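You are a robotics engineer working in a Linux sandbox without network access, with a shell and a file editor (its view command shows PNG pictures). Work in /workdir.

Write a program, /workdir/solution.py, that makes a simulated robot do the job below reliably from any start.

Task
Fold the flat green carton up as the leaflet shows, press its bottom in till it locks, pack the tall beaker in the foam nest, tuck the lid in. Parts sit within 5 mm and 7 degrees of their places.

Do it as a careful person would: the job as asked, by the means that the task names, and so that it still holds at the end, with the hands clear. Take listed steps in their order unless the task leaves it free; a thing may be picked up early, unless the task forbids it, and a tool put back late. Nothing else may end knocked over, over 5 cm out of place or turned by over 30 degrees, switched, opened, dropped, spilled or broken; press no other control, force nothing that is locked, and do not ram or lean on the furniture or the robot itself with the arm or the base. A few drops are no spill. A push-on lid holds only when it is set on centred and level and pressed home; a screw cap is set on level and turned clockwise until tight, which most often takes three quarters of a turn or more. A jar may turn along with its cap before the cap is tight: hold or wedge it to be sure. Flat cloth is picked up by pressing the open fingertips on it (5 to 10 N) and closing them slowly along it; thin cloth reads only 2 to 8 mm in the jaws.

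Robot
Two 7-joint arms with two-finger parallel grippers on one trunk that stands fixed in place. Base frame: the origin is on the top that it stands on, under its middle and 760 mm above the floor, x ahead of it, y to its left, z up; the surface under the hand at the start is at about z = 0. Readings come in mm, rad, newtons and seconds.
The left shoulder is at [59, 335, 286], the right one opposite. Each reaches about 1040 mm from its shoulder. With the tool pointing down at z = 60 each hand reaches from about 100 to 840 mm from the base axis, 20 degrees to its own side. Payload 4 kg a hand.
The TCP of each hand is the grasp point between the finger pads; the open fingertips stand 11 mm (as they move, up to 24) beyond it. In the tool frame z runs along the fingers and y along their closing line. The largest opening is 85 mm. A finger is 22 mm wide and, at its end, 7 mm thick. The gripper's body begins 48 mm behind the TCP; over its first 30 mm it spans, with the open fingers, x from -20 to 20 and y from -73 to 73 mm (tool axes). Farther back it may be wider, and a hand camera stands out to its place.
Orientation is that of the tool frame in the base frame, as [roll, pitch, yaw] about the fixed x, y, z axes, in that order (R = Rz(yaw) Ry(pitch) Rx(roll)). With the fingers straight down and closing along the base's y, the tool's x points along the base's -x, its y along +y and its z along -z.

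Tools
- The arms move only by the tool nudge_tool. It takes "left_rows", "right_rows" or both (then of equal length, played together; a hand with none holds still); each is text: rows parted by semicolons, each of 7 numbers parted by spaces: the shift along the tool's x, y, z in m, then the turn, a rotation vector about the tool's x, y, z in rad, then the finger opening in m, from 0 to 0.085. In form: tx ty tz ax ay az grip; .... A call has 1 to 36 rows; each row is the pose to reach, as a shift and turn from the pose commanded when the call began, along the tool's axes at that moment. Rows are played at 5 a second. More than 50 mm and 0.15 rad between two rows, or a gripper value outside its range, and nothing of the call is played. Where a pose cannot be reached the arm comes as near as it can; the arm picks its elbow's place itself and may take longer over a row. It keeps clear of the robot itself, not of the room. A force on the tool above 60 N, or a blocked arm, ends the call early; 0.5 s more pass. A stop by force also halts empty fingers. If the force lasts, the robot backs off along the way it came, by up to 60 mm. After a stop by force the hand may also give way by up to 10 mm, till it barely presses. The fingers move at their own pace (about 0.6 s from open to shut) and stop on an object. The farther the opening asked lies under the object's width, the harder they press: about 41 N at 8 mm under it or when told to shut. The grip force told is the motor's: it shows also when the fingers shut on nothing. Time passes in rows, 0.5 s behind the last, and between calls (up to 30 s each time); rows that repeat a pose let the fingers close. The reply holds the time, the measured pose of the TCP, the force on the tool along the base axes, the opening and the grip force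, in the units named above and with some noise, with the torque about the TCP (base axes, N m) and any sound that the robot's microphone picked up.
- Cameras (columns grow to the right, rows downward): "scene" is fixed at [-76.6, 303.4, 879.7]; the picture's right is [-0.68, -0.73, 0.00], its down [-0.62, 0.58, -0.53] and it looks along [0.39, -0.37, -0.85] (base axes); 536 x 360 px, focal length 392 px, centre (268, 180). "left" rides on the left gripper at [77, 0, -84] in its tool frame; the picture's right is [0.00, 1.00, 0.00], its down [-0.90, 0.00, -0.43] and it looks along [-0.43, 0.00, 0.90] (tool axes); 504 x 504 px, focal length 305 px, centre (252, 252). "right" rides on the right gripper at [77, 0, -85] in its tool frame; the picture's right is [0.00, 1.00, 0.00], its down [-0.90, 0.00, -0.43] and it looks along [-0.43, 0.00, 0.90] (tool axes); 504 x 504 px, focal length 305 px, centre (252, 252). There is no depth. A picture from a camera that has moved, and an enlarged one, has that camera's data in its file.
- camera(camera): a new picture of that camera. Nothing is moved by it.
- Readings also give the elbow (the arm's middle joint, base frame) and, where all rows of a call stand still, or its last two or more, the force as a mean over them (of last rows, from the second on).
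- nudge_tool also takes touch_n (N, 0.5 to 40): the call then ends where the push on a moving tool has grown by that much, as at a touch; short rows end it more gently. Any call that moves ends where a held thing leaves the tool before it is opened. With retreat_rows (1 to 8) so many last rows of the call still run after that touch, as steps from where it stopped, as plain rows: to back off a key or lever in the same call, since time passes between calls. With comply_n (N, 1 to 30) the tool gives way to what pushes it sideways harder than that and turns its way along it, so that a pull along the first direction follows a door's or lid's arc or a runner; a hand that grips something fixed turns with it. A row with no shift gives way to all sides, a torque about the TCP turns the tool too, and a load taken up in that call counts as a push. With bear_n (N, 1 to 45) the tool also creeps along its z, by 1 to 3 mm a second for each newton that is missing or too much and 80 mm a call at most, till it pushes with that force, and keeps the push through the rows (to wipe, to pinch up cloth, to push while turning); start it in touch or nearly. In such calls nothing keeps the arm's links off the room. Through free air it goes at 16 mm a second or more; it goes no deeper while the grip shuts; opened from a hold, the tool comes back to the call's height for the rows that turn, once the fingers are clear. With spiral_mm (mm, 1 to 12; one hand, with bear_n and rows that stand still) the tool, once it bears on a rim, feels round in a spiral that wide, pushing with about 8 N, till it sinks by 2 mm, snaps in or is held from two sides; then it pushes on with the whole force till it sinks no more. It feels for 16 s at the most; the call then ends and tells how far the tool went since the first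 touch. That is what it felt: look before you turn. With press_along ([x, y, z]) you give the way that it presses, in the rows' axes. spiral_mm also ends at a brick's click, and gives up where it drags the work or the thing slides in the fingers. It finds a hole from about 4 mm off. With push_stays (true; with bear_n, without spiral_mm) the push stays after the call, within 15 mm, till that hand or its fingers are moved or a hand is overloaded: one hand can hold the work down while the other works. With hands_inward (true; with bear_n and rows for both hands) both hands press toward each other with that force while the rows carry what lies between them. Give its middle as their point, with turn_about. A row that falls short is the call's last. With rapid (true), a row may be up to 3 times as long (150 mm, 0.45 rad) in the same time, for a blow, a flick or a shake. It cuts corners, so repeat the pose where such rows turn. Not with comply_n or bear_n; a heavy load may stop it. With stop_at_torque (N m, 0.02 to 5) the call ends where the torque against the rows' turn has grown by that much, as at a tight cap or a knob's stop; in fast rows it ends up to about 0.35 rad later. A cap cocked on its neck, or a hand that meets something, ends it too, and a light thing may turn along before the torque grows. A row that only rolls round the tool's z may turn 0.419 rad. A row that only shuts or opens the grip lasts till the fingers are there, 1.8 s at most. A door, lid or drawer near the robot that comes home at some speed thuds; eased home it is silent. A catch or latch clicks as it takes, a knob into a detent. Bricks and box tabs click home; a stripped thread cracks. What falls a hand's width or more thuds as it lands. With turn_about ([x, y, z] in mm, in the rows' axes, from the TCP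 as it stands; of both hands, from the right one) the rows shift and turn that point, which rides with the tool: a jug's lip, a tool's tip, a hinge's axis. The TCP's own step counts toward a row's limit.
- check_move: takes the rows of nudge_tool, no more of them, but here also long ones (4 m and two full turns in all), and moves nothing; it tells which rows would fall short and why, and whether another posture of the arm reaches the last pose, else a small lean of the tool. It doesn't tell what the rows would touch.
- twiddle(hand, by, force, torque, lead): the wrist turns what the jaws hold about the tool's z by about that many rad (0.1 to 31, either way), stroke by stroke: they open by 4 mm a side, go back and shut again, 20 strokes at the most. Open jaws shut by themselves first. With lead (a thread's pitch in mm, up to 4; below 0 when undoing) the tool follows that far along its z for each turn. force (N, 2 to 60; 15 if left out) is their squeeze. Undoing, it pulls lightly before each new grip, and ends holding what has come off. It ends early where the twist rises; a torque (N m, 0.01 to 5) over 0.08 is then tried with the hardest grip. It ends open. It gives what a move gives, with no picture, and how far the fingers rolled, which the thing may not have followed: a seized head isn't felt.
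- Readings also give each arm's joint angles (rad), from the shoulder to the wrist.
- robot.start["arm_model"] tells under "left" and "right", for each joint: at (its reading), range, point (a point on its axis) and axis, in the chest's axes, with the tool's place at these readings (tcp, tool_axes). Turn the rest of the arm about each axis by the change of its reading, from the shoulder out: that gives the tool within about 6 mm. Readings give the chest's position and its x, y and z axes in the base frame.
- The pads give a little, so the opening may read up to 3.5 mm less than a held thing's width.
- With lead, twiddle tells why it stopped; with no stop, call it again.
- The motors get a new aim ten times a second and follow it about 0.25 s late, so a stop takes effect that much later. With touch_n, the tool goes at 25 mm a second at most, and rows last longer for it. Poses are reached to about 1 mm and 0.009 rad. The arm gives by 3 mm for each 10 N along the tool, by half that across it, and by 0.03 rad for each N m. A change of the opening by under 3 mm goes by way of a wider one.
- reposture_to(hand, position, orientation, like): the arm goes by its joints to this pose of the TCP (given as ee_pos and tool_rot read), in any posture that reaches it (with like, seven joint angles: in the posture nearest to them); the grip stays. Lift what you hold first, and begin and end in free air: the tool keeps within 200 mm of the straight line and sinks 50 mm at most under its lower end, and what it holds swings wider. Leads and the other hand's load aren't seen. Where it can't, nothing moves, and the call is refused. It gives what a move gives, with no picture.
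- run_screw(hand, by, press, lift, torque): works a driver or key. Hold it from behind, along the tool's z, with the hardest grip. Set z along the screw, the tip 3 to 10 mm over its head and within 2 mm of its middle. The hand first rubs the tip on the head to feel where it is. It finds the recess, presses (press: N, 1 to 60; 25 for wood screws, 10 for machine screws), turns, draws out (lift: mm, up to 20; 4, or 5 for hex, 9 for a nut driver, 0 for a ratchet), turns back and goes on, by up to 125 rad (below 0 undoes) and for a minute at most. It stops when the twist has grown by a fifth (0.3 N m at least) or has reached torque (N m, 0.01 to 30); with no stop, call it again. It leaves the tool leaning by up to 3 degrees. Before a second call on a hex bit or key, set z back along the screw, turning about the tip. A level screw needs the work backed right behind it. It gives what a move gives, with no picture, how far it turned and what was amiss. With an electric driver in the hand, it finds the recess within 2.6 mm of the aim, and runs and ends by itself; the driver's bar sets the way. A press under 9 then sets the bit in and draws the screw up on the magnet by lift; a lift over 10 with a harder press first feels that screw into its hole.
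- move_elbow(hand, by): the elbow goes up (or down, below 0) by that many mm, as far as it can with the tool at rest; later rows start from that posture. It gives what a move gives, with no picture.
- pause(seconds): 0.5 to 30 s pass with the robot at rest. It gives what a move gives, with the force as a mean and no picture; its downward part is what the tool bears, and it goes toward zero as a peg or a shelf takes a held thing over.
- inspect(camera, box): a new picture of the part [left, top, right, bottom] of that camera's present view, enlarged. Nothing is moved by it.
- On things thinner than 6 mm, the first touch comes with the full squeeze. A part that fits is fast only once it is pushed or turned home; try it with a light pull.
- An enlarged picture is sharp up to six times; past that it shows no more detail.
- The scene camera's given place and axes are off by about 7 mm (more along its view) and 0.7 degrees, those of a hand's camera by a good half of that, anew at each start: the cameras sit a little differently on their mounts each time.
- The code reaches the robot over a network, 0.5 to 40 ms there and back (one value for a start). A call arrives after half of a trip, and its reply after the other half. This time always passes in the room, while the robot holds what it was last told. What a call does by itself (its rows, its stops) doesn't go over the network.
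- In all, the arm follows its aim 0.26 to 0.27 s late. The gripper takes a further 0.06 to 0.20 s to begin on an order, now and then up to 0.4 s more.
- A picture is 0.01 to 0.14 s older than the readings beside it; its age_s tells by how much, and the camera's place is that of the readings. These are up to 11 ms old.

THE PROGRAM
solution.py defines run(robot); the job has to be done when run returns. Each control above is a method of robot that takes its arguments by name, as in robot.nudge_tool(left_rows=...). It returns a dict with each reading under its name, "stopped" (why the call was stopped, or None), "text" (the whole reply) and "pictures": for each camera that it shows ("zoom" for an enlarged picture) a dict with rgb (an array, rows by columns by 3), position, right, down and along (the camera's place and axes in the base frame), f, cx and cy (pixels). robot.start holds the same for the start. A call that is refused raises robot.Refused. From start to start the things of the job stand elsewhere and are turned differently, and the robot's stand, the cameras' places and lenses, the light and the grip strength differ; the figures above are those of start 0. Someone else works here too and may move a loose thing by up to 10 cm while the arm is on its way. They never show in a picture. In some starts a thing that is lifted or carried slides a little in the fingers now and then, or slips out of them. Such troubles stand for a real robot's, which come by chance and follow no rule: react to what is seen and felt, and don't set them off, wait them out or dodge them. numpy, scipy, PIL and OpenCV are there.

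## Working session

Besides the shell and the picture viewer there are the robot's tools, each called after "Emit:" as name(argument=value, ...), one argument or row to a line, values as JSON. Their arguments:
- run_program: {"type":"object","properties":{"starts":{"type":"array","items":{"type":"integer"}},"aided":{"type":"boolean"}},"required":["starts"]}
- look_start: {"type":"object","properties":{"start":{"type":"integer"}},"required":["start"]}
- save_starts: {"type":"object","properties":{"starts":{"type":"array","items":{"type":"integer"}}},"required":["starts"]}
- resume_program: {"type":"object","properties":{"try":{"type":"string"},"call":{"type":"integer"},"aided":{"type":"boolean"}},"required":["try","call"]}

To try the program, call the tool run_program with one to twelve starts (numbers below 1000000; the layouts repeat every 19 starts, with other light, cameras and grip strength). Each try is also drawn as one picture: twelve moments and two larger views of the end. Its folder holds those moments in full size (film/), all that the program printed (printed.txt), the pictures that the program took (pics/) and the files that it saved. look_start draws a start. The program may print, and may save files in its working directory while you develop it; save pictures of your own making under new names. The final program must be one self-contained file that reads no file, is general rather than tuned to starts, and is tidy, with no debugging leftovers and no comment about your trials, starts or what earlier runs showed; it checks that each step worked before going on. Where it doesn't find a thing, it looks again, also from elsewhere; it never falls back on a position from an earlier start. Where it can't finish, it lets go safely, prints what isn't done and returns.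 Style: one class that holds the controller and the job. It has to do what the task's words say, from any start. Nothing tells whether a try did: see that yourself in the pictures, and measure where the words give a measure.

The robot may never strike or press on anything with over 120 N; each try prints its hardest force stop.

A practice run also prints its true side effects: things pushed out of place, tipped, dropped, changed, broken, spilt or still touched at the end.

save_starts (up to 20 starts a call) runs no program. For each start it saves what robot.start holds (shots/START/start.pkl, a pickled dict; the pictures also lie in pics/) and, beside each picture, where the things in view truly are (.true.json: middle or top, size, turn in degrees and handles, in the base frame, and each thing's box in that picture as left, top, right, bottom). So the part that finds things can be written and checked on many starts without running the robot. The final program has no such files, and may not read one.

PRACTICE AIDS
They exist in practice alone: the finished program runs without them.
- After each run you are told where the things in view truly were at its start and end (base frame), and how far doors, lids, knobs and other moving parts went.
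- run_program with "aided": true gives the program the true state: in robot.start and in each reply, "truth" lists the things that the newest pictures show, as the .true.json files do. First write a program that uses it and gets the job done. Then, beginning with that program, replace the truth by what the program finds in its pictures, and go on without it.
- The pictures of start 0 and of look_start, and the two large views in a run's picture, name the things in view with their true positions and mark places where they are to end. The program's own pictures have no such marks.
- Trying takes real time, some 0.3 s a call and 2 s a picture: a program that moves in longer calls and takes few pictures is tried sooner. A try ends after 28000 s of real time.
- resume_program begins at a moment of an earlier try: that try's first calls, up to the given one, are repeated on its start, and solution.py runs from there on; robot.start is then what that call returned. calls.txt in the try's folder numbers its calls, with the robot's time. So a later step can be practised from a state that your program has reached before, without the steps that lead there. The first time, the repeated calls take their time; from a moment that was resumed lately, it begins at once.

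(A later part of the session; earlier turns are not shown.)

Emit:
run_program(
  starts=[0,1,5,9,10,11,12,13,14,15,16,17],
  aided=true,
)

```text
start 0: the program ran to its end; ended at 388 s after 220 calls; force stops 0; side effects: none; picture: runs/041_start0/film.png
truly, at the start (base frame, mm): green beaker carton middle [248.0, 69.0, 0.0], turned 44.0 degrees; foam nest middle [198.0, -94.0, 32.0], turned -68.0 degrees; tall beaker middle [344.0, -71.0, 54.0], turned -138.0 degrees; tuck flap middle [557.0, 163.0, 235.0], turned to 63.0 degrees (shut 90.0, open 0.0); front wall middle [561.0, 163.0, 178.0], turned to 89.9 degrees (shut 0.0, open 90.0); lid middle [610.0, 163.0, 242.0], turned to 87.2 degrees (shut 90.0, open -15.0); other side wall middle [611.0, 217.0, 180.0], turned to 89.9 degrees (shut 0.0, open 90.0); tuck flap middle [563.0, 167.0, 111.0], turned to 58.0 degrees (shut 90.0, open 0.0); notched bottom flap middle [591.0, 163.0, 122.0], turned to 89.9 degrees (shut 90.0, open 0.0); tuck flap middle [570.0, 285.0, 133.0], turned to 86.0 degrees (shut 90.0, open 0.0); second dust flap middle [613.0, 81.0, 242.0], turned to 80.0 degrees (shut 90.0, open 0.0); other side wall middle [616.0, 101.0, 179.0], turned to 89.9 degrees (shut 0.0, open 90.0); first dust flap middle [614.0, -106.0, 242.0], turned to 80.0 degrees (shut 90.0, open 0.0); tuck flap middle [572.0, -71.0, 270.0], turned to 78.0 degrees (shut 90.0, open 0.0); tuck flap middle [570.0, 46.0, 267.0], turned to 87.0 degrees (shut 90.0, open 0.0); lid middle [617.0, 167.0, 120.0], turned to 90.1 degrees (shut 90.0, open -15.0)
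truly, at the end (base frame, mm): tuck flap middle [557.0, 163.0, 235.0], turned to 63.0 degrees (shut 90.0, open 0.0); green beaker carton lid middle [389.0, 212.0, 122.0], turned to 87.4 degrees (shut 90.0, open 0.0); green beaker carton tuck flap middle [391.0, 260.0, 115.0], turned to 97.9 degrees (shut 90.0, open 0.0); green beaker carton first dust flap middle [354.0, 217.0, 119.0], turned to 88.3 degrees (shut 90.0, open 0.0); front wall middle [561.0, 163.0, 178.0], turned to 89.9 degrees (shut 0.0, open 90.0); lid middle [610.0, 163.0, 242.0], turned to 87.2 degrees (shut 90.0, open -15.0); tuck flap middle [570.0, 285.0, 133.0], turned to 86.0 degrees (shut 90.0, open 0.0); other side wall middle [611.0, 217.0, 180.0], turned to 89.9 degrees (shut 0.0, open 90.0); green beaker carton front wall middle [390.0, 262.0, 58.0], turned to 89.3 degrees (shut 90.0, open 4.0); green beaker carton other side wall middle [443.0, 210.0, 59.0], turned to 89.3 degrees (shut 90.0, open 4.0); green beaker carton side wall middle [334.0, 215.0, 59.0], turned to 89.3 degrees (shut 90.0, open 4.0); tuck flap middle [570.0, 46.0, 267.0], turned to 87.0 degrees (shut 90.0, open 0.0); tuck flap middle [563.0, 167.0, 111.0], turned to 58.0 degrees (shut 90.0, open 0.0); second dust flap middle [613.0, 81.0, 242.0], turned to 80.0 degrees (shut 90.0, open 0.0); notched bottom flap middle [591.0, 163.0, 122.0], turned to 89.9 degrees (shut 90.0, open 0.0); lid middle [620.0, 283.0, 131.0], turned to 76.5 degrees (shut 90.0, open -15.0)
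truly, parts that move: tuck flap turns from 90 (shut) to 0 (open) degrees: 63 at the start, 63 to 63 on the way, 63 at the end; front wall turns from 0 (shut) to 90 (open) degrees: 89.9 at the start, 89.9 to 90 on the way, 89.9 at the end; lid turns from 90 (shut) to -15 (open) degrees: 87.2 at the start, 87.2 to 87.2 on the way, 87.2 at the end; other side wall turns from 0 (shut) to 90 (open) degrees: 89.9 at the start, 89.9 to 89.9 on the way, 89.9 at the end; tuck flap turns from 90 (shut) to 0 (open) degrees: 58 at the start, 58 to 58 on the way, 58 at the end; notched bottom flap turns from 90 (shut) to 0 (open) degrees: 89.9 at the start, 89.8 to 89.9 on the way, 89.9 at the end; tuck flap turns from 90 (shut) to 0 (open) degrees: 86 at the start, 86 to 86 on the way, 86 at the end; second dust flap turns from 90 (shut) to 0 (open) degrees: 80 at the start, 80 to 89.9 on the way, 80 at the end

start 1: the program ran to its end; ended at 405 s after 227 calls; force stops 0; side effects: none; picture: runs/041_start1/film.png
truly, at the start (base frame, mm): green beaker carton middle [335.0, 315.0, 0.0], turned -149.0 degrees; foam nest middle [159.0, 25.0, 32.0], turned -32.0 degrees; tall beaker middle [333.0, -46.0, 54.0], turned 85.0 degrees; tuck flap middle [572.0, 29.0, 270.0], turned to 78.0 degrees (shut 90.0, open 0.0); tuck flap middle [568.0, 501.0, 141.0], turned to 87.0 degrees (shut 90.0, open 0.0); front wall middle [568.0, 29.0, 178.0], turned to 90.0 degrees (shut 0.0, open 90.0); tuck flap middle [562.0, 35.0, 111.0], turned to 58.0 degrees (shut 90.0, open 0.0); second dust flap middle [614.0, 534.0, 121.0], turned to 82.0 degrees (shut 90.0, open 0.0); lid middle [618.0, 499.0, 135.0], turned to 72.0 degrees (shut 90.0, open -15.0);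 first dust flap middle [615.0, -6.0, 242.0], turned to 80.0 degrees (shut 90.0, open 0.0); front wall middle [566.0, 146.0, 178.0], turned to 89.9 degrees (shut 0.0, open 90.0); lid middle [622.0, 28.0, 259.0], turned to 67.0 degrees (shut 90.0, open -15.0); side wall middle [617.0, -26.0, 179.0], turned to 90.0 degrees (shut 0.0, open 90.0); notched bottom flap middle [598.0, 29.0, 123.0], turned to 89.8 degrees (shut 90.0, open 0.0); first dust flap middle [611.0, 465.0, 121.0], turned to 82.0 degrees (shut 90.0, open 0.0); white foam pad middle [727.0, 583.0, 336.0], turned -90.0 degrees
truly, at the end (base frame, mm): green beaker carton middle [385.0, 155.0, 60.0], turned 177.0 degrees; tuck flap middle [557.0, 263.0, 235.0], turned to 63.0 degrees (shut 90.0, open 0.0); green beaker carton lid middle [387.0, 204.0, 120.0], turned to 89.9 degrees (shut 90.0, open 0.0); green beaker carton first dust flap middle [352.0, 210.0, 119.0], turned to 89.7 degrees (shut 90.0, open 0.0); tuck flap middle [570.0, 146.0, 267.0], turned to 87.0 degrees (shut 90.0, open 0.0); green beaker carton tuck flap middle [389.0, 252.0, 110.0], turned to 98.1 degrees (shut 90.0, open 0.0); front wall middle [561.0, 263.0, 178.0], turned to 89.9 degrees (shut 0.0, open 90.0); front wall middle [566.0, 146.0, 178.0], turned to 89.9 degrees (shut 0.0, open 90.0); lid middle [619.0, 146.0, 258.0], turned to 68.5 degrees (shut 90.0, open -15.0); green beaker carton front wall middle [388.0, 254.0, 58.0], turned to 89.3 degrees (shut 90.0, open 4.0); first dust flap middle [613.0, 111.0, 242.0], turned to 80.0 degrees (shut 90.0, open 0.0); other side wall middle [616.0, 201.0, 179.0], turned to 89.9 degrees (shut 0.0, open 90.0); green beaker carton side wall middle [332.0, 207.0, 59.0],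 turned to 89.3 degrees (shut 90.0, open 4.0); green beaker carton other side wall middle [441.0, 202.0, 59.0], turned to 89.3 degrees (shut 90.0, open 4.0); other side wall middle [612.0, 317.0, 180.0], turned to 89.9 degrees (shut 0.0, open 90.0); tuck flap middle [563.0, 267.0, 111.0], turned to 58.0 degrees (shut 90.0, open 0.0)
truly, parts that move: tuck flap turns from 90 (shut) to 0 (open) degrees: 78 at the start, 78 to 78 on the way, 78 at the end; tuck flap turns from 90 (shut) to 0 (open) degrees: 87 at the start, 87 to 87 on the way, 87 at the end; front wall turns from 0 (shut) to 90 (open) degrees: 90 at the start, 90 to 90 on the way, 90 at the end; tuck flap turns from 90 (shut) to 0 (open) degrees: 58 at the start, 58 to 58 on the way, 58 at the end; second dust flap turns from 90 (shut) to 0 (open) degrees: 82 at the start, 80 to 88.5 on the way, 80 at the end; lid turns from 90 (shut) to -15 (open) degrees: 72 at the start, 72 to 72 on the way, 72 at the end; first dust flap turns from 90 (shut) to 0 (open) degrees: 80 at the start, 80 to 80 on the way, 80 at the end; front wall turns from 0 (shut) to 90 (open) degrees: 89.9 at the start, 89.9 to 89.9 on the way, 89.9 at the end

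start 5: the program ran to its end; ended at 410 s after 229 calls; force stops 0; side effects: none; picture: runs/041_start5/film.png
truly, at the start (base frame, mm): green beaker carton middle [228.0, 299.0, 0.0], turned -160.0 degrees; foam nest middle [166.0, -10.0, 31.0], turned 175.0 degrees; tall beaker middle [323.0, 46.0, 54.0], turned -111.0 degrees; tuck flap middle [572.0, 79.0, 270.0], turned to 78.0 degrees (shut 90.0, open 0.0); tuck flap middle [569.0, 551.0, 141.0], turned to 87.0 degrees (shut 90.0, open 0.0); front wall middle [568.0, 79.0, 178.0], turned to 90.0 degrees (shut 0.0, open 90.0); first dust flap middle [615.0, 44.0, 242.0], turned to 80.0 degrees (shut 90.0, open 0.0); lid middle [622.0, 78.0, 259.0], turned to 67.0 degrees (shut 90.0, open -15.0); tuck flap middle [570.0, 196.0, 267.0], turned to 87.0 degrees (shut 90.0, open 0.0); second dust flap middle [616.0, 113.0, 242.0], turned to 80.0 degrees (shut 90.0, open 0.0); lid middle [618.0, 549.0, 135.0], turned to 72.0 degrees (shut 90.0, open -15.0); second dust flap middle [614.0, 584.0, 121.0], turned to 82.0 degrees (shut 90.0, open 0.0); tuck flap middle [570.0, 435.0, 133.0], turned to 86.0 degrees (shut 90.0, open 0.0); first dust flap middle [611.0, 515.0, 121.0], turned to 82.0 degrees (shut 90.0, open 0.0); first dust flap middle [613.0, 161.0, 242.0], turned to 80.0 degrees (shut 90.0, open 0.0); tuck flap middle [562.0, 85.0, 111.0], turned to 58.0 degrees (shut 90.0, open 0.0)
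truly, at the end (base frame, mm): green beaker carton middle [386.0, 160.0, 60.0], turned 176.0 degrees; tuck flap middle [570.0, 196.0, 267.0], turned to 87.0 degrees (shut 90.0, open 0.0); tuck flap middle [557.0, 313.0, 235.0], turned to 63.0 degrees (shut 90.0, open 0.0); green beaker carton lid middle [390.0, 209.0, 120.0], turned to 89.8 degrees (shut 90.0, open 0.0); green beaker carton first dust flap middle [355.0, 216.0, 119.0], turned to 89.6 degrees (shut 90.0, open 0.0); green beaker carton tuck flap middle [393.0, 257.0, 110.0], turned to 97.5 degrees (shut 90.0, open 0.0); front wall middle [561.0, 313.0, 178.0], turned to 89.9 degrees (shut 0.0, open 90.0); front wall middle [566.0, 196.0, 178.0], turned to 89.9 degrees (shut 0.0, open 90.0); lid middle [610.0, 313.0, 242.0], turned to 87.2 degrees (shut 90.0, open -15.0); lid middle [619.0, 196.0, 258.0], turned to 68.5 degrees (shut 90.0, open -15.0); first dust flap middle [613.0, 161.0, 242.0], turned to 80.0 degrees (shut 90.0, open 0.0); tuck flap middle [572.0, 79.0, 270.0], turned to 78.0 degrees (shut 90.0, open 0.0); side wall middle [610.0, 258.0, 179.0], turned to 89.9 degrees (shut 0.0, open 90.0); other side wall middle [616.0, 251.0, 179.0], turned to 89.9 degrees (shut 0.0, open 90.0); green beaker carton front wall middle [392.0, 259.0, 58.0], turned to 89.3 degrees (shut 90.0, open 4.0); green beaker carton side wall middle [335.0, 214.0, 59.0], turned to 89.3 degrees (shut 90.0, open 4.0)
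truly, parts that move: tuck flap turns from 90 (shut) to 0 (open) degrees: 78 at the start, 78 to 78 on the way, 78 at the end; tuck flap turns from 90 (shut) to 0 (open) degrees: 87 at the start, 87 to 87 on the way, 87 at the end; front wall turns from 0 (shut) to 90 (open) degrees: 90 at the start, 89.9 to 90 on the way, 89.9 at the end; first dust flap turns from 90 (shut) to 0 (open) degrees: 80 at the start, 80 to 80 on the way, 80 at the end; lid turns from 90 (shut) to -15 (open) degrees: 67 at the start, 67 to 67 on the way, 67 at the end; tuck flap turns from 90 (shut) to 0 (open) degrees: 87 at the start, 87 to 87 on the way, 87 at the end; second dust flap turns from 90 (shut) to 0 (open) degrees: 80 at the start, 80 to 80 on the way, 80 at the end; lid turns from 90 (shut) to -15 (open) degrees: 72 at the start, 72 to 72 on the way, 72 at the end

start 9: the program ran to its end; ended at 415 s after 236 calls; force stops 0; side effects: none; picture: runs/041_start9/film.png
truly, at the start (base frame, mm): green beaker carton middle [264.0, 116.0, 0.0], turned -21.0 degrees; foam nest middle [228.0, -182.0, 32.0], turned 119.0 degrees; tall beaker middle [340.0, -157.0, 54.0], turned 87.0 degrees; tuck flap middle [622.0, -121.0, 270.0], turned to 78.0 degrees (shut 90.0, open 0.0); tuck flap middle [607.0, 113.0, 235.0], turned to 63.0 degrees (shut 90.0, open 0.0); first dust flap middle [665.0, -156.0, 242.0], turned to 80.0 degrees (shut 90.0, open 0.0); front wall middle [618.0, -121.0, 178.0], turned to 90.0 degrees (shut 0.0, open 90.0); front wall middle [611.0, 113.0, 178.0], turned to 89.9 degrees (shut 0.0, open 90.0); lid middle [672.0, -122.0, 259.0], turned to 67.0 degrees (shut 90.0, open -15.0); side wall middle [667.0, -176.0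, 179.0], turned to 90.0 degrees (shut 0.0, open 90.0); lid middle [660.0, 113.0, 242.0], turned to 87.2 degrees (shut 90.0, open -15.0); second dust flap middle [666.0, -87.0, 242.0], turned to 80.0 degrees (shut 90.0, open 0.0); tuck flap middle [620.0, -4.0, 267.0], turned to 87.0 degrees (shut 90.0, open 0.0); tuck flap middle [613.0, 118.0, 111.0], turned to 58.0 degrees (shut 90.0, open 0.0); tuck flap middle [612.0, -115.0, 111.0], turned to 58.0 degrees (shut 90.0, open 0.0); front wall middle [616.0, -4.0, 178.0], turned to 89.9 degrees (shut 0.0, open 90.0)
truly, at the end (base frame, mm): green beaker carton middle [385.0, 120.0, 60.0], turned 175.0 degrees; green beaker carton lid middle [389.0, 170.0, 121.0], turned to 88.2 degrees (shut 90.0, open 0.0); green beaker carton first dust flap middle [354.0, 176.0, 119.0], turned to 88.8 degrees (shut 90.0, open 0.0); green beaker carton tuck flap middle [392.0, 217.0, 113.0], turned to 98.0 degrees (shut 90.0, open 0.0); tuck flap middle [607.0, 113.0, 235.0], turned to 63.0 degrees (shut 90.0, open 0.0); green beaker carton front wall middle [391.0, 219.0, 58.0], turned to 89.3 degrees (shut 90.0, open 4.0); green beaker carton side wall middle [334.0, 174.0, 59.0], turned to 89.3 degrees (shut 90.0, open 4.0); green beaker carton other side wall middle [442.0, 166.0, 59.0], turned to 89.3 degrees (shut 90.0, open 4.0); front wall middle [611.0, 113.0, 178.0], turned to 89.9 degrees (shut 0.0, open 90.0); lid middle [660.0, 113.0, 242.0], turned to 87.2 degrees (shut 90.0, open -15.0); tuck flap middle [620.0, 235.0, 133.0], turned to 86.0 degrees (shut 90.0, open 0.0); tuck flap middle [620.0, -4.0, 267.0], turned to 87.0 degrees (shut 90.0, open 0.0); tuck flap middle [613.0, 118.0, 111.0], turned to 58.0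 degrees (shut 90.0, open 0.0); green beaker carton notched bottom flap middle [389.0, 190.0, 3.0], turned to 89.8 degrees (shut 90.0, open 0.0); second hooked bottom flap middle [323.0, 353.0, 38.0], turned to 3.6 degrees (shut 90.0, open 0.0); gift carton blank middle [400.0, 375.0, 38.0], turned -90.0 degrees
truly, parts that move: tuck flap turns from 90 (shut) to 0 (open) degrees: 78 at the start, 78 to 78 on the way, 78 at the end; tuck flap turns from 90 (shut) to 0 (open) degrees: 63 at the start, 63 to 63 on the way, 63 at the end; first dust flap turns from 90 (shut) to 0 (open) degrees: 80 at the start, 80 to 88.5 on the way, 80 at the end; front wall turns from 0 (shut) to 90 (open) degrees: 90 at the start, 90 to 90 on the way, 90 at the end; front wall turns from 0 (shut) to 90 (open) degrees: 89.9 at the start, 89.9 to 89.9 on the way, 89.9 at the end; lid turns from 90 (shut) to -15 (open) degrees: 67 at the start, 67 to 67 on the way, 67 at the end; side wall turns from 0 (shut) to 90 (open) degrees: 90 at the start, 90 to 90 on the way, 90 at the end; lid turns from 90 (shut) to -15 (open) degrees: 87.2 at the start, 87.2 to 87.2 on the way, 87.2 at the end
insert nest: the nest caught on the rim

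start 10: the program ran to its end; ended at 430 s after 244 calls; force stops 0; side effects: none; picture: runs/041_start10/film.png
truly, at the start (base frame, mm): green beaker carton middle [201.0, 145.0, 0.0], turned -161.0 degrees; foam nest middle [212.0, -129.0, 32.0], turned -85.0 degrees; tall beaker middle [326.0, -71.0, 54.0], turned -165.0 degrees; tuck flap middle [557.0, 163.0, 235.0], turned to 63.0 degrees (shut 90.0, open 0.0); tuck flap middle [572.0, -71.0, 270.0], turned to 78.0 degrees (shut 90.0, open 0.0); front wall middle [568.0, -71.0, 178.0], turned to 90.0 degrees (shut 0.0, open 90.0); first dust flap middle [614.0, -106.0, 242.0], turned to 80.0 degrees (shut 90.0, open 0.0); side wall middle [617.0, -126.0, 179.0], turned to 90.0 degrees (shut 0.0, open 90.0); front wall middle [561.0, 163.0, 178.0], turned to 89.9 degrees (shut 0.0, open 90.0); second dust flap middle [608.0, 197.0, 239.0], turned to 88.5 degrees (shut 90.0, open 0.0); lid middle [610.0, 163.0, 242.0], turned to 87.2 degrees (shut 90.0, open -15.0); lid middle [622.0, -72.0, 259.0], turned to 67.0 degrees (shut 90.0, open -15.0); tuck flap middle [562.0, -65.0, 111.0], turned to 58.0 degrees (shut 90.0, open 0.0); tuck flap middle [570.0, 46.0, 267.0], turned to 87.0 degrees (shut 90.0, open 0.0); notched bottom flap middle [598.0, -71.0, 123.0], turned to 89.8 degrees (shut 90.0, open 0.0); other side wall middle [611.0, 217.0, 180.0], turned to 89.9 degrees (shut 0.0, open 90.0)
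truly, at the end (base frame, mm): green beaker carton middle [387.0, 160.0, 60.0], turned 179.0 degrees; tuck flap middle [557.0, 163.0, 235.0], turned to 63.0 degrees (shut 90.0, open 0.0); green beaker carton lid middle [389.0, 209.0, 120.0], turned to 90.0 degrees (shut 90.0, open 0.0); green beaker carton first dust flap middle [354.0, 214.0, 119.0], turned to 89.7 degrees (shut 90.0, open 0.0); green beaker carton tuck flap middle [390.0, 257.0, 110.0], turned to 97.6 degrees (shut 90.0, open 0.0); front wall middle [561.0, 163.0, 178.0], turned to 89.9 degrees (shut 0.0, open 90.0); lid middle [610.0, 163.0, 242.0], turned to 87.2 degrees (shut 90.0, open -15.0); tuck flap middle [570.0, 285.0, 133.0], turned to 86.0 degrees (shut 90.0, open 0.0); other side wall middle [611.0, 217.0, 180.0], turned to 89.9 degrees (shut 0.0, open 90.0); green beaker carton front wall middle [389.0, 259.0, 58.0], turned to 89.3 degrees (shut 90.0, open 4.0); green beaker carton side wall middle [333.0, 211.0, 59.0], turned to 89.3 degrees (shut 90.0, open 4.0); green beaker carton other side wall middle [443.0, 208.0, 59.0], turned to 89.3 degrees (shut 90.0, open 4.0); tuck flap middle [570.0, 46.0, 267.0], turned to 87.0 degrees (shut 90.0, open 0.0); tuck flap middle [563.0, 167.0, 111.0], turned to 58.0 degrees (shut 90.0, open 0.0); second dust flap middle [613.0, 81.0, 242.0], turned to 80.0 degrees (shut 90.0, open 0.0); tuck flap middle [568.0, 401.0, 141.0], turned to 87.0 degrees (shut 90.0, open 0.0)
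truly, parts that move: tuck flap turns from 90 (shut) to 0 (open) degrees: 63 at the start, 63 to 63 on the way, 63 at the end; tuck flap turns from 90 (shut) to 0 (open) degrees: 78 at the start, 78 to 78 on the way, 78 at the end; front wall turns from 0 (shut) to 90 (open) degrees: 90 at the start, 90 to 90 on the way, 90 at the end; first dust flap turns from 90 (shut) to 0 (open) degrees: 80 at the start, 80 to 82 on the way, 80 at the end; side wall turns from 0 (shut) to 90 (open) degrees: 90 at the start, 89.9 to 90 on the way, 89.9 at the end; front wall turns from 0 (shut) to 90 (open) degrees: 89.9 at the start, 89.9 to 89.9 on the way, 89.9 at the end; second dust flap turns from 90 (shut) to 0 (open) degrees: 88.5 at the start, 80 to 88.5 on the way, 80 at the end; lid turns from 90 (shut) to -15 (open) degrees: 87.2 at the start, 87.2 to 87.2 on the way, 87.2 at the end
insert nest: the nest caught on the rim

start 11: the program ran to its end; ended at 394 s after 220 calls; force stops 0; side effects: none; picture: runs/041_start11/film.png
truly, at the start (base frame, mm): green beaker carton middle [293.0, 244.0, 0.0], turned 117.0 degrees; foam nest middle [184.0, -6.0, 32.0], turned 133.0 degrees; tall beaker middle [336.0, 36.0, 54.0], turned 90.0 degrees; tuck flap middle [572.0, 29.0, 270.0], turned to 78.0 degrees (shut 90.0, open 0.0); front wall middle [568.0, 29.0, 178.0], turned to 90.0 degrees (shut 0.0, open 90.0); tuck flap middle [570.0, 146.0, 267.0], turned to 87.0 degrees (shut 90.0, open 0.0); first dust flap middle [615.0, -6.0, 242.0], turned to 80.0 degrees (shut 90.0, open 0.0); lid middle [622.0, 28.0, 259.0], turned to 67.0 degrees (shut 90.0, open -15.0); second dust flap middle [616.0, 63.0, 242.0], turned to 80.0 degrees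 (shut 90.0, open 0.0); tuck flap middle [557.0, 263.0, 235.0], turned to 63.0 degrees (shut 90.0, open 0.0); tuck flap middle [568.0, 501.0, 141.0], turned to 87.0 degrees (shut 90.0, open 0.0); tuck flap middle [570.0, 385.0, 133.0], turned to 86.0 degrees (shut 90.0, open 0.0); first dust flap middle [612.0, 111.0, 242.0], turned to 80.0 degrees (shut 90.0, open 0.0); front wall middle [566.0, 146.0, 178.0], turned to 89.9 degrees (shut 0.0, open 90.0); tuck flap middle [562.0, 35.0, 111.0], turned to 58.0 degrees (shut 90.0, open 0.0); second dust flap middle [608.0, 297.0, 239.0], turned to 88.5 degrees (shut 90.0, open 0.0)
truly, at the end (base frame, mm): tuck flap middle [557.0, 263.0, 235.0], turned to 63.0 degrees (shut 90.0, open 0.0); green beaker carton lid middle [388.0, 207.0, 120.0], turned to 90.0 degrees (shut 90.0, open 0.0); green beaker carton first dust flap middle [353.0, 213.0, 119.0], turned to 89.7 degrees (shut 90.0, open 0.0); tuck flap middle [570.0, 146.0, 267.0], turned to 87.0 degrees (shut 90.0, open 0.0); green beaker carton tuck flap middle [390.0, 255.0, 110.0], turned to 98.0 degrees (shut 90.0, open 0.0); front wall middle [561.0, 263.0, 178.0], turned to 89.9 degrees (shut 0.0, open 90.0); front wall middle [566.0, 146.0, 178.0], turned to 89.9 degrees (shut 0.0, open 90.0); lid middle [619.0, 146.0, 258.0], turned to 68.5 degrees (shut 90.0, open -15.0); green beaker carton front wall middle [389.0, 257.0, 58.0], turned to 89.3 degrees (shut 90.0, open 4.0); other side wall middle [616.0, 201.0, 179.0], turned to 89.9 degrees (shut 0.0, open 90.0); first dust flap middle [612.0, 111.0, 242.0], turned to 80.0 degrees (shut 90.0, open 0.0); green beaker carton other side wall middle [441.0, 205.0, 59.0], turned to 89.3 degrees (shut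 90.0, open 4.0); other side wall middle [611.0, 318.0, 180.0], turned to 89.9 degrees (shut 0.0, open 90.0); tuck flap middle [563.0, 268.0, 111.0], turned to 58.0 degrees (shut 90.0, open 0.0); notched bottom flap middle [591.0, 264.0, 122.0], turned to 89.9 degrees (shut 90.0, open 0.0); tuck flap middle [572.0, 29.0, 270.0], turned to 78.0 degrees (shut 90.0, open 0.0)
truly, parts that move: tuck flap turns from 90 (shut) to 0 (open) degrees: 78 at the start, 78 to 78 on the way, 78 at the end; front wall turns from 0 (shut) to 90 (open) degrees: 90 at the start, 90 to 90 on the way, 90 at the end; tuck flap turns from 90 (shut) to 0 (open) degrees: 87 at the start, 87 to 87 on the way, 87 at the end; first dust flap turns from 90 (shut) to 0 (open) degrees: 80 at the start, 80 to 80 on the way, 80 at the end; lid turns from 90 (shut) to -15 (open) degrees: 67 at the start, 2.4 to 72 on the way, 68.5 at the end; second dust flap turns from 90 (shut) to 0 (open) degrees: 80 at the start, 80 to 80 on the way, 80 at the end; tuck flap turns from 90 (shut) to 0 (open) degrees: 63 at the start, 63 to 63 on the way, 63 at the end; tuck flap turns from 90 (shut) to 0 (open) degrees: 87 at the start, 87 to 87 on the way, 87 at the end

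start 12: the program ran to its end; ended at 415 s after 236 calls; force stops 0; side effects: none; picture: runs/041_start12/film.png
truly, at the start (base frame, mm): green beaker carton middle [367.0, 103.0, 0.0], turned 138.0 degrees; tall beaker middle [393.0, -141.0, 54.0], turned -90.0 degrees; tuck flap middle [607.0, 113.0, 235.0], turned to 63.0 degrees (shut 90.0, open 0.0); first dust flap middle [664.0, -156.0, 242.0], turned to 80.0 degrees (shut 90.0, open 0.0); front wall middle [618.0, -121.0, 178.0], turned to 90.0 degrees (shut 0.0, open 90.0); side wall middle [667.0, -176.0, 179.0], turned to 90.0 degrees (shut 0.0, open 90.0); boxed beaker leaflet middle [585.0, -353.0, 124.0], turned -90.0 degrees; front wall middle [611.0, 113.0, 178.0], turned to 89.9 degrees (shut 0.0, open 90.0); second dust flap middle [658.0, 147.0, 239.0], turned to 88.5 degrees (shut 90.0, open 0.0); tuck flap middle [612.0, -115.0, 111.0], turned to 58.0 degrees (shut 90.0, open 0.0); lid middle [660.0, 113.0, 242.0], turned to 87.2 degrees (shut 90.0, open -15.0); second dust flap middle [666.0, -87.0, 242.0], turned to 80.0 degrees (shut 90.0, open 0.0); tuck flap middle [620.0, -4.0, 267.0], turned to 87.0 degrees (shut 90.0, open 0.0); tuck flap middle [620.0, 235.0, 133.0], turned to 86.0 degrees (shut 90.0, open 0.0); other side wall middle [661.0, 167.0, 180.0], turned to 89.9 degrees (shut 0.0, open 90.0); lid middle [666.0, -115.0, 120.0], turned to 90.1 degrees (shut 90.0, open -15.0)
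truly, at the end (base frame, mm): green beaker carton middle [380.0, 129.0, 60.0], turned 177.0 degrees; green beaker carton lid middle [382.0, 179.0, 120.0], turned to 89.4 degrees (shut 90.0, open 0.0); green beaker carton first dust flap middle [347.0, 184.0, 119.0], turned to 89.4 degrees (shut 90.0, open 0.0); green beaker carton tuck flap middle [385.0, 226.0, 111.0], turned to 99.5 degrees (shut 90.0, open 0.0); tuck flap middle [607.0, 113.0, 235.0], turned to 63.0 degrees (shut 90.0, open 0.0); green beaker carton front wall middle [384.0, 229.0, 58.0], turned to 89.3 degrees (shut 90.0, open 4.0); green beaker carton side wall middle [327.0, 182.0, 59.0], turned to 89.3 degrees (shut 90.0, open 4.0); green beaker carton other side wall middle [436.0, 176.0, 59.0], turned to 89.3 degrees (shut 90.0, open 4.0); front wall middle [611.0, 113.0, 178.0], turned to 89.9 degrees (shut 0.0, open 90.0); lid middle [660.0, 113.0, 242.0], turned to 87.2 degrees (shut 90.0, open -15.0); other side wall middle [661.0, 167.0, 180.0], turned to 89.9 degrees (shut 0.0, open 90.0); second hooked bottom flap middle [323.0, 353.0, 38.0], turned to 3.6 degrees (shut 90.0, open 0.0); green beaker carton notched bottom flap middle [382.0, 199.0, 3.0], turned to 89.8 degrees (shut 90.0, open 0.0); gift carton blank middle [400.0, 375.0, 38.0], turned -90.0 degrees; tuck flap middle [620.0, -4.0, 267.0], turned to 87.0 degrees (shut 90.0, open 0.0); tuck flap middle [613.0, 117.0, 111.0], turned to 58.0 degrees (shut 90.0, open 0.0)
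truly, parts that move: tuck flap turns from 90 (shut) to 0 (open) degrees: 63 at the start, 63 to 63 on the way, 63 at the end; first dust flap turns from 90 (shut) to 0 (open) degrees: 80 at the start, 80 to 88.5 on the way, 88.5 at the end; front wall turns from 0 (shut) to 90 (open) degrees: 90 at the start, 90 to 90 on the way, 90 at the end; side wall turns from 0 (shut) to 90 (open) degrees: 90 at the start, 89.9 to 90 on the way, 89.9 at the end; front wall turns from 0 (shut) to 90 (open) degrees: 89.9 at the start, 89.9 to 89.9 on the way, 89.9 at the end; second dust flap turns from 90 (shut) to 0 (open) degrees: 88.5 at the start, 88.5 to 88.5 on the way, 88.5 at the end; tuck flap turns from 90 (shut) to 0 (open) degrees: 58 at the start, 58 to 58 on the way, 58 at the end; lid turns from 90 (shut) to -15 (open) degrees: 87.2 at the start, 87.2 to 87.2 on the way, 87.2 at the end

start 13: the program ran to its end; ended at 381 s after 221 calls; force stops 0; side effects: none; picture: runs/041_start13/film.png
truly, at the start (base frame, mm): green beaker carton middle [325.0, 227.0, 1.0], turned -68.0 degrees; foam nest middle [207.0, 3.0, 32.0], turned -108.0 degrees; tall beaker middle [366.0, 45.0, 54.0], turned 104.0 degrees; tuck flap middle [607.0, 313.0, 235.0], turned to 63.0 degrees (shut 90.0, open 0.0); second dust flap middle [658.0, 347.0, 239.0], turned to 88.5 degrees (shut 90.0, open 0.0); lid middle [660.0, 313.0, 242.0], turned to 87.2 degrees (shut 90.0, open -15.0); front wall middle [611.0, 313.0, 178.0], turned to 89.9 degrees (shut 0.0, open 90.0); other side wall middle [662.0, 367.0, 180.0], turned to 89.9 degrees (shut 0.0, open 90.0); tuck flap middle [620.0, 435.0, 133.0], turned to 86.0 degrees (shut 90.0, open 0.0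); tuck flap middle [619.0, 551.0, 141.0], turned to 87.0 degrees (shut 90.0, open 0.0); lid middle [670.0, 433.0, 131.0], turned to 76.5 degrees (shut 90.0, open -15.0); tuck flap middle [613.0, 317.0, 111.0], turned to 58.0 degrees (shut 90.0, open 0.0); second dust flap middle [663.0, 231.0, 242.0], turned to 80.0 degrees (shut 90.0, open 0.0); notched bottom flap middle [641.0, 313.0, 122.0], turned to 89.9 degrees (shut 90.0, open 0.0); tuck flap middle [620.0, 196.0, 267.0], turned to 87.0 degrees (shut 90.0, open 0.0); second dust flap middle [664.0, 351.0, 119.0], turned to 89.9 degrees (shut 90.0, open 0.0)
truly, at the end (base frame, mm): green beaker carton lid middle [387.0, 227.0, 120.0], turned to 90.0 degrees (shut 90.0, open 0.0); green beaker carton first dust flap middle [352.0, 232.0, 119.0], turned to 89.7 degrees (shut 90.0, open 0.0); green beaker carton tuck flap middle [389.0, 275.0, 110.0], turned to 98.1 degrees (shut 90.0, open 0.0); tuck flap middle [607.0, 313.0, 235.0], turned to 63.0 degrees (shut 90.0, open 0.0); tuck flap middle [620.0, 196.0, 267.0], turned to 87.0 degrees (shut 90.0, open 0.0); green beaker carton front wall middle [387.0, 277.0, 58.0], turned to 89.3 degrees (shut 90.0, open 4.0); front wall middle [611.0, 313.0, 178.0], turned to 89.9 degrees (shut 0.0, open 90.0); green beaker carton other side wall middle [440.0, 225.0, 59.0], turned to 89.3 degrees (shut 90.0, open 4.0); front wall middle [616.0, 196.0, 178.0], turned to 89.9 degrees (shut 0.0, open 90.0); lid middle [660.0, 313.0, 242.0], turned to 87.2 degrees (shut 90.0, open -15.0); lid middle [669.0, 196.0, 258.0], turned to 68.5 degrees (shut 90.0, open -15.0); tuck flap middle [622.0, 79.0, 270.0], turned to 78.0 degrees (shut 90.0, open 0.0); first dust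 flap middle [663.0, 161.0, 242.0], turned to 80.0 degrees (shut 90.0, open 0.0); side wall middle [660.0, 258.0, 179.0], turned to 89.9 degrees (shut 0.0, open 90.0); other side wall middle [666.0, 251.0, 179.0], turned to 89.9 degrees (shut 0.0, open 90.0); tuck flap middle [612.0, 202.0, 111.0], turned to 58.0 degrees (shut 90.0, open 0.0)
truly, parts that move: tuck flap turns from 90 (shut) to 0 (open) degrees: 63 at the start, 63 to 63 on the way, 63 at the end; second dust flap turns from 90 (shut) to 0 (open) degrees: 88.5 at the start, 88.5 to 88.5 on the way, 88.5 at the end; lid turns from 90 (shut) to -15 (open) degrees: 87.2 at the start, 87.2 to 87.2 on the way, 87.2 at the end; front wall turns from 0 (shut) to 90 (open) degrees: 89.9 at the start, 89.9 to 90 on the way, 89.9 at the end; other side wall turns from 0 (shut) to 90 (open) degrees: 89.9 at the start, 89.9 to 89.9 on the way, 89.9 at the end; tuck flap turns from 90 (shut) to 0 (open) degrees: 86 at the start, 86 to 86 on the way, 86 at the end; tuck flap turns from 90 (shut) to 0 (open) degrees: 87 at the start, 87 to 87 on the way, 87 at the end; lid turns from 90 (shut) to -15 (open) degrees: 76.5 at the start, 76.5 to 76.5 on the way, 76.5 at the end

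start 14: the program ran to its end; ended at 426 s after 236 calls; force stops 0; side effects: none; picture: runs/041_start14/film.png
truly, at the start (base frame, mm): green beaker carton middle [250.0, 344.0, 0.0], turned 36.0 degrees; foam nest middle [159.0, 147.0, 32.0], turned 5.0 degrees; tall beaker middle [351.0, 91.0, 54.0], turned -157.0 degrees; tuck flap middle [557.0, 413.0, 235.0], turned to 63.0 degrees (shut 90.0, open 0.0); tuck flap middle [570.0, 535.0, 133.0], turned to 86.0 degrees (shut 90.0, open 0.0); second dust flap middle [608.0, 447.0, 239.0], turned to 88.5 degrees (shut 90.0, open 0.0); tuck flap middle [569.0, 651.0, 141.0], turned to 87.0 degrees (shut 90.0, open 0.0); front wall middle [561.0, 413.0, 178.0], turned to 89.9 degrees (shut 0.0, open 90.0); other side wall middle [612.0, 467.0, 180.0], turned to 89.9 degrees (shut 0.0, open 90.0); lid middle [611.0, 413.0, 242.0], turned to 87.2 degrees (shut 90.0, open -15.0); tuck flap middle [572.0, 179.0, 270.0], turned to 78.0 degrees (shut 90.0, open 0.0); lid middle [620.0, 533.0, 131.0], turned to 76.5 degrees (shut 90.0, open -15.0); first dust flap middle [611.0, 615.0, 121.0], turned to 82.0 degrees (shut 90.0, open 0.0); lid middle [618.0, 649.0, 135.0], turned to 72.0 degrees (shut 90.0, open -15.0); tuck flap middle [563.0, 417.0, 111.0], turned to 58.0 degrees (shut 90.0, open 0.0); front wall middle [569.0, 535.0, 58.0], turned to 90.0 degrees (shut 0.0, open 90.0)
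truly, at the end (base frame, mm): green beaker carton middle [340.0, 225.0, 60.0], turned 177.0 degrees; green beaker carton lid middle [343.0, 274.0, 121.0], turned to 88.8 degrees (shut 90.0, open 0.0); green beaker carton first dust flap middle [308.0, 280.0, 119.0], turned to 89.1 degrees (shut 90.0, open 0.0); green beaker carton tuck flap middle [345.0, 322.0, 112.0], turned to 96.5 degrees (shut 90.0, open 0.0); tuck flap middle [570.0, 296.0, 267.0], turned to 87.0 degrees (shut 90.0, open 0.0); tuck flap middle [557.0, 413.0, 235.0], turned to 63.0 degrees (shut 90.0, open 0.0); green beaker carton front wall middle [344.0, 324.0, 58.0], turned to 89.3 degrees (shut 90.0, open 4.0); front wall middle [566.0, 296.0, 178.0], turned to 89.9 degrees (shut 0.0, open 90.0); tuck flap middle [572.0, 179.0, 270.0], turned to 78.0 degrees (shut 90.0, open 0.0); green beaker carton side wall middle [287.0, 278.0, 59.0], turned to 89.3 degrees (shut 90.0, open 4.0); green beaker carton other side wall middle [396.0, 271.0, 59.0], turned to 89.3 degrees (shut 90.0, open 4.0); front wall middle [561.0, 413.0, 178.0], turned to 89.9 degrees (shut 0.0, open 90.0); second dust flap middle [613.0, 331.0, 242.0], turned to 80.0 degrees (shut 90.0, open 0.0); lid middle [619.0, 296.0, 258.0], turned to 68.5 degrees (shut 90.0, open -15.0); first dust flap middle [613.0, 261.0, 242.0], turned to 80.0 degrees (shut 90.0, open 0.0); lid middle [611.0, 413.0, 242.0], turned to 87.2 degrees (shut 90.0, open -15.0)
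truly, parts that move: tuck flap turns from 90 (shut) to 0 (open) degrees: 63 at the start, 63 to 63 on the way, 63 at the end; tuck flap turns from 90 (shut) to 0 (open) degrees: 86 at the start, 86 to 86 on the way, 86 at the end; second dust flap turns from 90 (shut) to 0 (open) degrees: 88.5 at the start, 80 to 88.5 on the way, 80 at the end; tuck flap turns from 90 (shut) to 0 (open) degrees: 87 at the start, 87 to 87 on the way, 87 at the end; front wall turns from 0 (shut) to 90 (open) degrees: 89.9 at the start, 89.9 to 89.9 on the way, 89.9 at the end; other side wall turns from 0 (shut) to 90 (open) degrees: 89.9 at the start, 89.9 to 90 on the way, 89.9 at the end; lid turns from 90 (shut) to -15 (open) degrees: 87.2 at the start, 87.2 to 87.2 on the way, 87.2 at the end; tuck flap turns from 90 (shut) to 0 (open) degrees: 78 at the start, 78 to 78 on the way, 78 at the end

start 15: the program ran to its end; ended at 382 s after 219 calls; force stops 0; side effects: none; picture: runs/041_start15/film.png
truly, at the start (base frame, mm): green beaker carton middle [378.0, 250.0, 0.0], turned 179.0 degrees; foam nest middle [275.0, -30.0, 32.0], turned -90.0 degrees; tall beaker middle [372.0, 25.0, 54.0], turned 92.0 degrees; tuck flap middle [607.0, 263.0, 235.0], turned to 63.0 degrees (shut 90.0, open 0.0); second dust flap middle [658.0, 297.0, 239.0], turned to 88.5 degrees (shut 90.0, open 0.0); tuck flap middle [620.0, 385.0, 133.0], turned to 86.0 degrees (shut 90.0, open 0.0); front wall middle [611.0, 263.0, 178.0], turned to 89.9 degrees (shut 0.0, open 90.0); other side wall middle [662.0, 317.0, 180.0], turned to 89.9 degrees (shut 0.0, open 90.0); lid middle [660.0, 263.0, 242.0], turned to 87.2 degrees (shut 90.0, open -15.0); tuck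 flap middle [618.0, 501.0, 141.0], turned to 87.0 degrees (shut 90.0, open 0.0); first dust flap middle [657.0, 228.0, 239.0], turned to 88.5 degrees (shut 90.0, open 0.0); lid middle [670.0, 383.0, 131.0], turned to 76.5 degrees (shut 90.0, open -15.0); tuck flap middle [613.0, 267.0, 111.0], turned to 58.0 degrees (shut 90.0, open 0.0); notched bottom flap middle [641.0, 263.0, 122.0], turned to 89.9 degrees (shut 90.0, open 0.0); first dust flap middle [661.0, 465.0, 121.0], turned to 82.0 degrees (shut 90.0, open 0.0); second dust flap middle [664.0, 301.0, 119.0], turned to 89.9 degrees (shut 90.0, open 0.0)
truly, at the end (base frame, mm): green beaker carton middle [386.0, 153.0, 60.0], turned 178.0 degrees; green beaker carton lid middle [387.0, 202.0, 120.0], turned to 89.2 degrees (shut 90.0, open 0.0); green beaker carton first dust flap middle [352.0, 207.0, 119.0], turned to 89.3 degrees (shut 90.0, open 0.0); green beaker carton tuck flap middle [389.0, 250.0, 111.0], turned to 97.9 degrees (shut 90.0, open 0.0); tuck flap middle [607.0, 263.0, 235.0], turned to 63.0 degrees (shut 90.0, open 0.0); tuck flap middle [620.0, 146.0, 267.0], turned to 87.0 degrees (shut 90.0, open 0.0); green beaker carton front wall middle [388.0, 252.0, 58.0], turned to 89.3 degrees (shut 90.0, open 4.0); front wall middle [611.0, 263.0, 178.0], turned to 89.9 degrees (shut 0.0, open 90.0); green beaker carton side wall middle [332.0, 204.0, 59.0], turned to 89.3 degrees (shut 90.0, open 4.0); green beaker carton other side wall middle [441.0, 200.0, 59.0], turned to 89.3 degrees (shut 90.0, open 4.0); lid middle [660.0, 263.0, 242.0], turned to 87.2 degrees (shut 90.0, open -15.0); front wall middle [616.0, 146.0, 178.0], turned to 89.9 degrees (shut 0.0, open 90.0); lid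 middle [669.0, 146.0, 258.0], turned to 68.5 degrees (shut 90.0, open -15.0); side wall middle [660.0, 208.0, 179.0], turned to 89.9 degrees (shut 0.0, open 90.0); tuck flap middle [613.0, 267.0, 111.0], turned to 58.0 degrees (shut 90.0, open 0.0); first dust flap middle [663.0, 111.0, 242.0], turned to 80.0 degrees (shut 90.0, open 0.0)
truly, parts that move: tuck flap turns from 90 (shut) to 0 (open) degrees: 63 at the start, 63 to 63 on the way, 63 at the end; second dust flap turns from 90 (shut) to 0 (open) degrees: 88.5 at the start, 88.5 to 88.5 on the way, 88.5 at the end; tuck flap turns from 90 (shut) to 0 (open) degrees: 86 at the start, 86 to 86 on the way, 86 at the end; front wall turns from 0 (shut) to 90 (open) degrees: 89.9 at the start, 89.9 to 90 on the way, 89.9 at the end; other side wall turns from 0 (shut) to 90 (open) degrees: 89.9 at the start, 89.9 to 89.9 on the way, 89.9 at the end; lid turns from 90 (shut) to -15 (open) degrees: 87.2 at the start, 87.2 to 87.2 on the way, 87.2 at the end; tuck flap turns from 90 (shut) to 0 (open) degrees: 87 at the start, 87 to 87 on the way, 87 at the end; first dust flap turns from 90 (shut) to 0 (open) degrees: 88.5 at the start, 88.5 to 88.5 on the way, 88.5 at the end

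start 16: the program ran to its end; ended at 436 s after 250 calls; force stops 0; side effects: none; picture: runs/041_start16/film.png
truly, at the start (base frame, mm): foam nest middle [202.0, -112.0, 32.0], turned 101.0 degrees; tall beaker middle [303.0, -68.0, 54.0], turned -70.0 degrees; tuck flap middle [572.0, -71.0, 270.0], turned to 78.0 degrees (shut 90.0, open 0.0); tuck flap middle [570.0, 285.0, 133.0], turned to 86.0 degrees (shut 90.0, open 0.0); tuck flap middle [568.0, 401.0, 141.0], turned to 87.0 degrees (shut 90.0, open 0.0); tuck flap middle [557.0, 163.0, 235.0], turned to 63.0 degrees (shut 90.0, open 0.0); first dust flap middle [614.0, -106.0, 242.0], turned to 80.0 degrees (shut 90.0, open 0.0); lid middle [622.0, -72.0, 259.0], turned to 67.0 degrees (shut 90.0, open -15.0); front wall middle [568.0, -71.0, 178.0], turned to 90.0 degrees (shut 0.0, open 90.0); front wall middle [561.0, 163.0, 178.0], turned to 89.9 degrees (shut 0.0, open 90.0); other side wall middle [611.0, 217.0, 180.0], turned to 89.9 degrees (shut 0.0, open 90.0); second dust flap middle [616.0, -37.0, 242.0], turned to 80.0 degrees (shut 90.0, open 0.0); lid middle [620.0, 283.0, 131.0], turned to 76.5 degrees (shut 90.0, open -15.0); first dust flap middle [611.0, 365.0, 121.0], turned to 82.0 degrees (shut 90.0, open 0.0); second dust flap middle [616.0, 318.0, 121.0], turned to 84.5 degrees (shut 90.0, open 0.0); tuck flap middle [570.0, 46.0, 267.0], turned to 87.0 degrees (shut 90.0, open 0.0)
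truly, at the end (base frame, mm): green beaker carton middle [385.0, 157.0, 60.0], turned 176.0 degrees; tuck flap middle [557.0, 163.0, 235.0], turned to 63.0 degrees (shut 90.0, open 0.0); green beaker carton lid middle [388.0, 206.0, 120.0], turned to 89.9 degrees (shut 90.0, open 0.0); green beaker carton first dust flap middle [353.0, 212.0, 119.0], turned to 89.7 degrees (shut 90.0, open 0.0); green beaker carton tuck flap middle [391.0, 254.0, 110.0], turned to 97.7 degrees (shut 90.0, open 0.0); front wall middle [561.0, 163.0, 178.0], turned to 89.9 degrees (shut 0.0, open 90.0); lid middle [610.0, 163.0, 242.0], turned to 87.2 degrees (shut 90.0, open -15.0); tuck flap middle [570.0, 285.0, 133.0], turned to 86.0 degrees (shut 90.0, open 0.0); other side wall middle [611.0, 217.0, 180.0], turned to 89.9 degrees (shut 0.0, open 90.0); green beaker carton front wall middle [390.0, 256.0, 58.0], turned to 89.3 degrees (shut 90.0, open 4.0); green beaker carton side wall middle [333.0, 210.0, 59.0], turned to 89.3 degrees (shut 90.0, open 4.0); tuck flap middle [570.0, 46.0, 267.0], turned to 87.0 degrees (shut 90.0, open 0.0); tuck flap middle [563.0, 167.0, 111.0], turned to 58.0 degrees (shut 90.0, open 0.0); second dust flap middle [613.0, 81.0, 242.0], turned to 80.0 degrees (shut 90.0, open 0.0); notched bottom flap middle [591.0, 163.0, 122.0], turned to 89.9 degrees (shut 90.0, open 0.0); tuck flap middle [568.0, 401.0, 141.0], turned to 87.0 degrees (shut 90.0, open 0.0)
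truly, parts that move: tuck flap turns from 90 (shut) to 0 (open) degrees: 78 at the start, 78 to 78 on the way, 78 at the end; tuck flap turns from 90 (shut) to 0 (open) degrees: 86 at the start, 86 to 86 on the way, 86 at the end; tuck flap turns from 90 (shut) to 0 (open) degrees: 87 at the start, 87 to 87 on the way, 87 at the end; tuck flap turns from 90 (shut) to 0 (open) degrees: 63 at the start, 63 to 63 on the way, 63 at the end; first dust flap turns from 90 (shut) to 0 (open) degrees: 80 at the start, 80 to 80 on the way, 80 at the end; lid turns from 90 (shut) to -15 (open) degrees: 67 at the start, 67 to 67 on the way, 67 at the end; front wall turns from 0 (shut) to 90 (open) degrees: 90 at the start, 90 to 90 on the way, 90 at the end; front wall turns from 0 (shut) to 90 (open) degrees: 89.9 at the start, 89.9 to 89.9 on the way, 89.9 at the end
insert nest: the nest caught on the rim
insert nest: the nest caught on the rim

start 17: the program ran to its end; ended at 430 s after 240 calls; force stops 0; side effects: none; picture: runs/041_start17/film.png
truly, at the start (base frame, mm): green beaker carton middle [349.0, 408.0, 0.0], turned -175.0 degrees; foam nest middle [220.0, 149.0, 32.0], turned 174.0 degrees; tall beaker middle [319.0, 87.0, 54.0], turned 69.0 degrees; tuck flap middle [557.0, 413.0, 235.0], turned to 63.0 degrees (shut 90.0, open 0.0); second dust flap middle [608.0, 447.0, 239.0], turned to 88.5 degrees (shut 90.0, open 0.0); lid middle [611.0, 413.0, 242.0], turned to 87.2 degrees (shut 90.0, open -15.0); front wall middle [561.0, 413.0, 178.0], turned to 89.9 degrees (shut 0.0, open 90.0); tuck flap middle [570.0, 296.0, 267.0], turned to 87.0 degrees (shut 90.0, open 0.0); other side wall middle [612.0, 467.0, 180.0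], turned to 89.9 degrees (shut 0.0, open 90.0); second dust flap middle [613.0, 331.0, 242.0], turned to 80.0 degrees (shut 90.0, open 0.0); side wall middle [610.0, 358.0, 179.0], turned to 89.9 degrees (shut 0.0, open 90.0); tuck flap middle [570.0, 535.0, 133.0], turned to 86.0 degrees (shut 90.0, open 0.0); lid middle [619.0, 296.0, 258.0], turned to 68.5 degrees (shut 90.0, open -15.0); front wall middle [566.0, 296.0, 178.0], turned to 89.9 degrees (shut 0.0, open 90.0); tuck flap middle [563.0, 417.0, 111.0], turned to 58.0 degrees (shut 90.0, open 0.0); other side wall middle [616.0, 351.0, 179.0], turned to 89.9 degrees (shut 0.0, open 90.0)
truly, at the end (base frame, mm): green beaker carton middle [342.0, 221.0, 60.0], turned 177.0 degrees; green beaker carton lid middle [344.0, 270.0, 121.0], turned to 88.7 degrees (shut 90.0, open 0.0); green beaker carton first dust flap middle [309.0, 275.0, 119.0], turned to 89.0 degrees (shut 90.0, open 0.0); green beaker carton tuck flap middle [347.0, 318.0, 112.0], turned to 99.3 degrees (shut 90.0, open 0.0); tuck flap middle [570.0, 296.0, 267.0], turned to 87.0 degrees (shut 90.0, open 0.0); tuck flap middle [557.0, 413.0, 235.0], turned to 63.0 degrees (shut 90.0, open 0.0); tuck flap middle [572.0, 179.0, 270.0], turned to 78.0 degrees (shut 90.0, open 0.0); front wall middle [566.0, 296.0, 178.0], turned to 89.9 degrees (shut 0.0, open 90.0); green beaker carton front wall middle [345.0, 320.0, 58.0], turned to 89.3 degrees (shut 90.0, open 4.0); green beaker carton side wall middle [289.0, 273.0, 59.0], turned to 89.3 degrees (shut 90.0, open 4.0); green beaker carton other side wall middle [398.0, 268.0, 59.0], turned to 89.3 degrees (shut 90.0, open 4.0); second dust flap middle [613.0, 331.0, 242.0], turned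 to 80.0 degrees (shut 90.0, open 0.0); lid middle [619.0, 296.0, 258.0], turned to 68.5 degrees (shut 90.0, open -15.0); front wall middle [561.0, 413.0, 178.0], turned to 89.9 degrees (shut 0.0, open 90.0); first dust flap middle [613.0, 261.0, 242.0], turned to 80.0 degrees (shut 90.0, open 0.0); lid middle [611.0, 413.0, 242.0], turned to 87.2 degrees (shut 90.0, open -15.0)
truly, parts that move: tuck flap turns from 90 (shut) to 0 (open) degrees: 63 at the start, 63 to 63 on the way, 63 at the end; second dust flap turns from 90 (shut) to 0 (open) degrees: 88.5 at the start, 88.5 to 88.5 on the way, 88.5 at the end; lid turns from 90 (shut) to -15 (open) degrees: 87.2 at the start, 87.2 to 87.2 on the way, 87.2 at the end; front wall turns from 0 (shut) to 90 (open) degrees: 89.9 at the start, 89.9 to 89.9 on the way, 89.9 at the end; tuck flap turns from 90 (shut) to 0 (open) degrees: 87 at the start, 87 to 87 on the way, 87 at the end; other side wall turns from 0 (shut) to 90 (open) degrees: 89.9 at the start, 89.9 to 89.9 on the way, 89.9 at the end; second dust flap turns from 90 (shut) to 0 (open) degrees: 80 at the start, 80 to 80 on the way, 80 at the end; side wall turns from 0 (shut) to 90 (open) degrees: 89.9 at the start, 89.9 to 90 on the way, 90 at the end
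```

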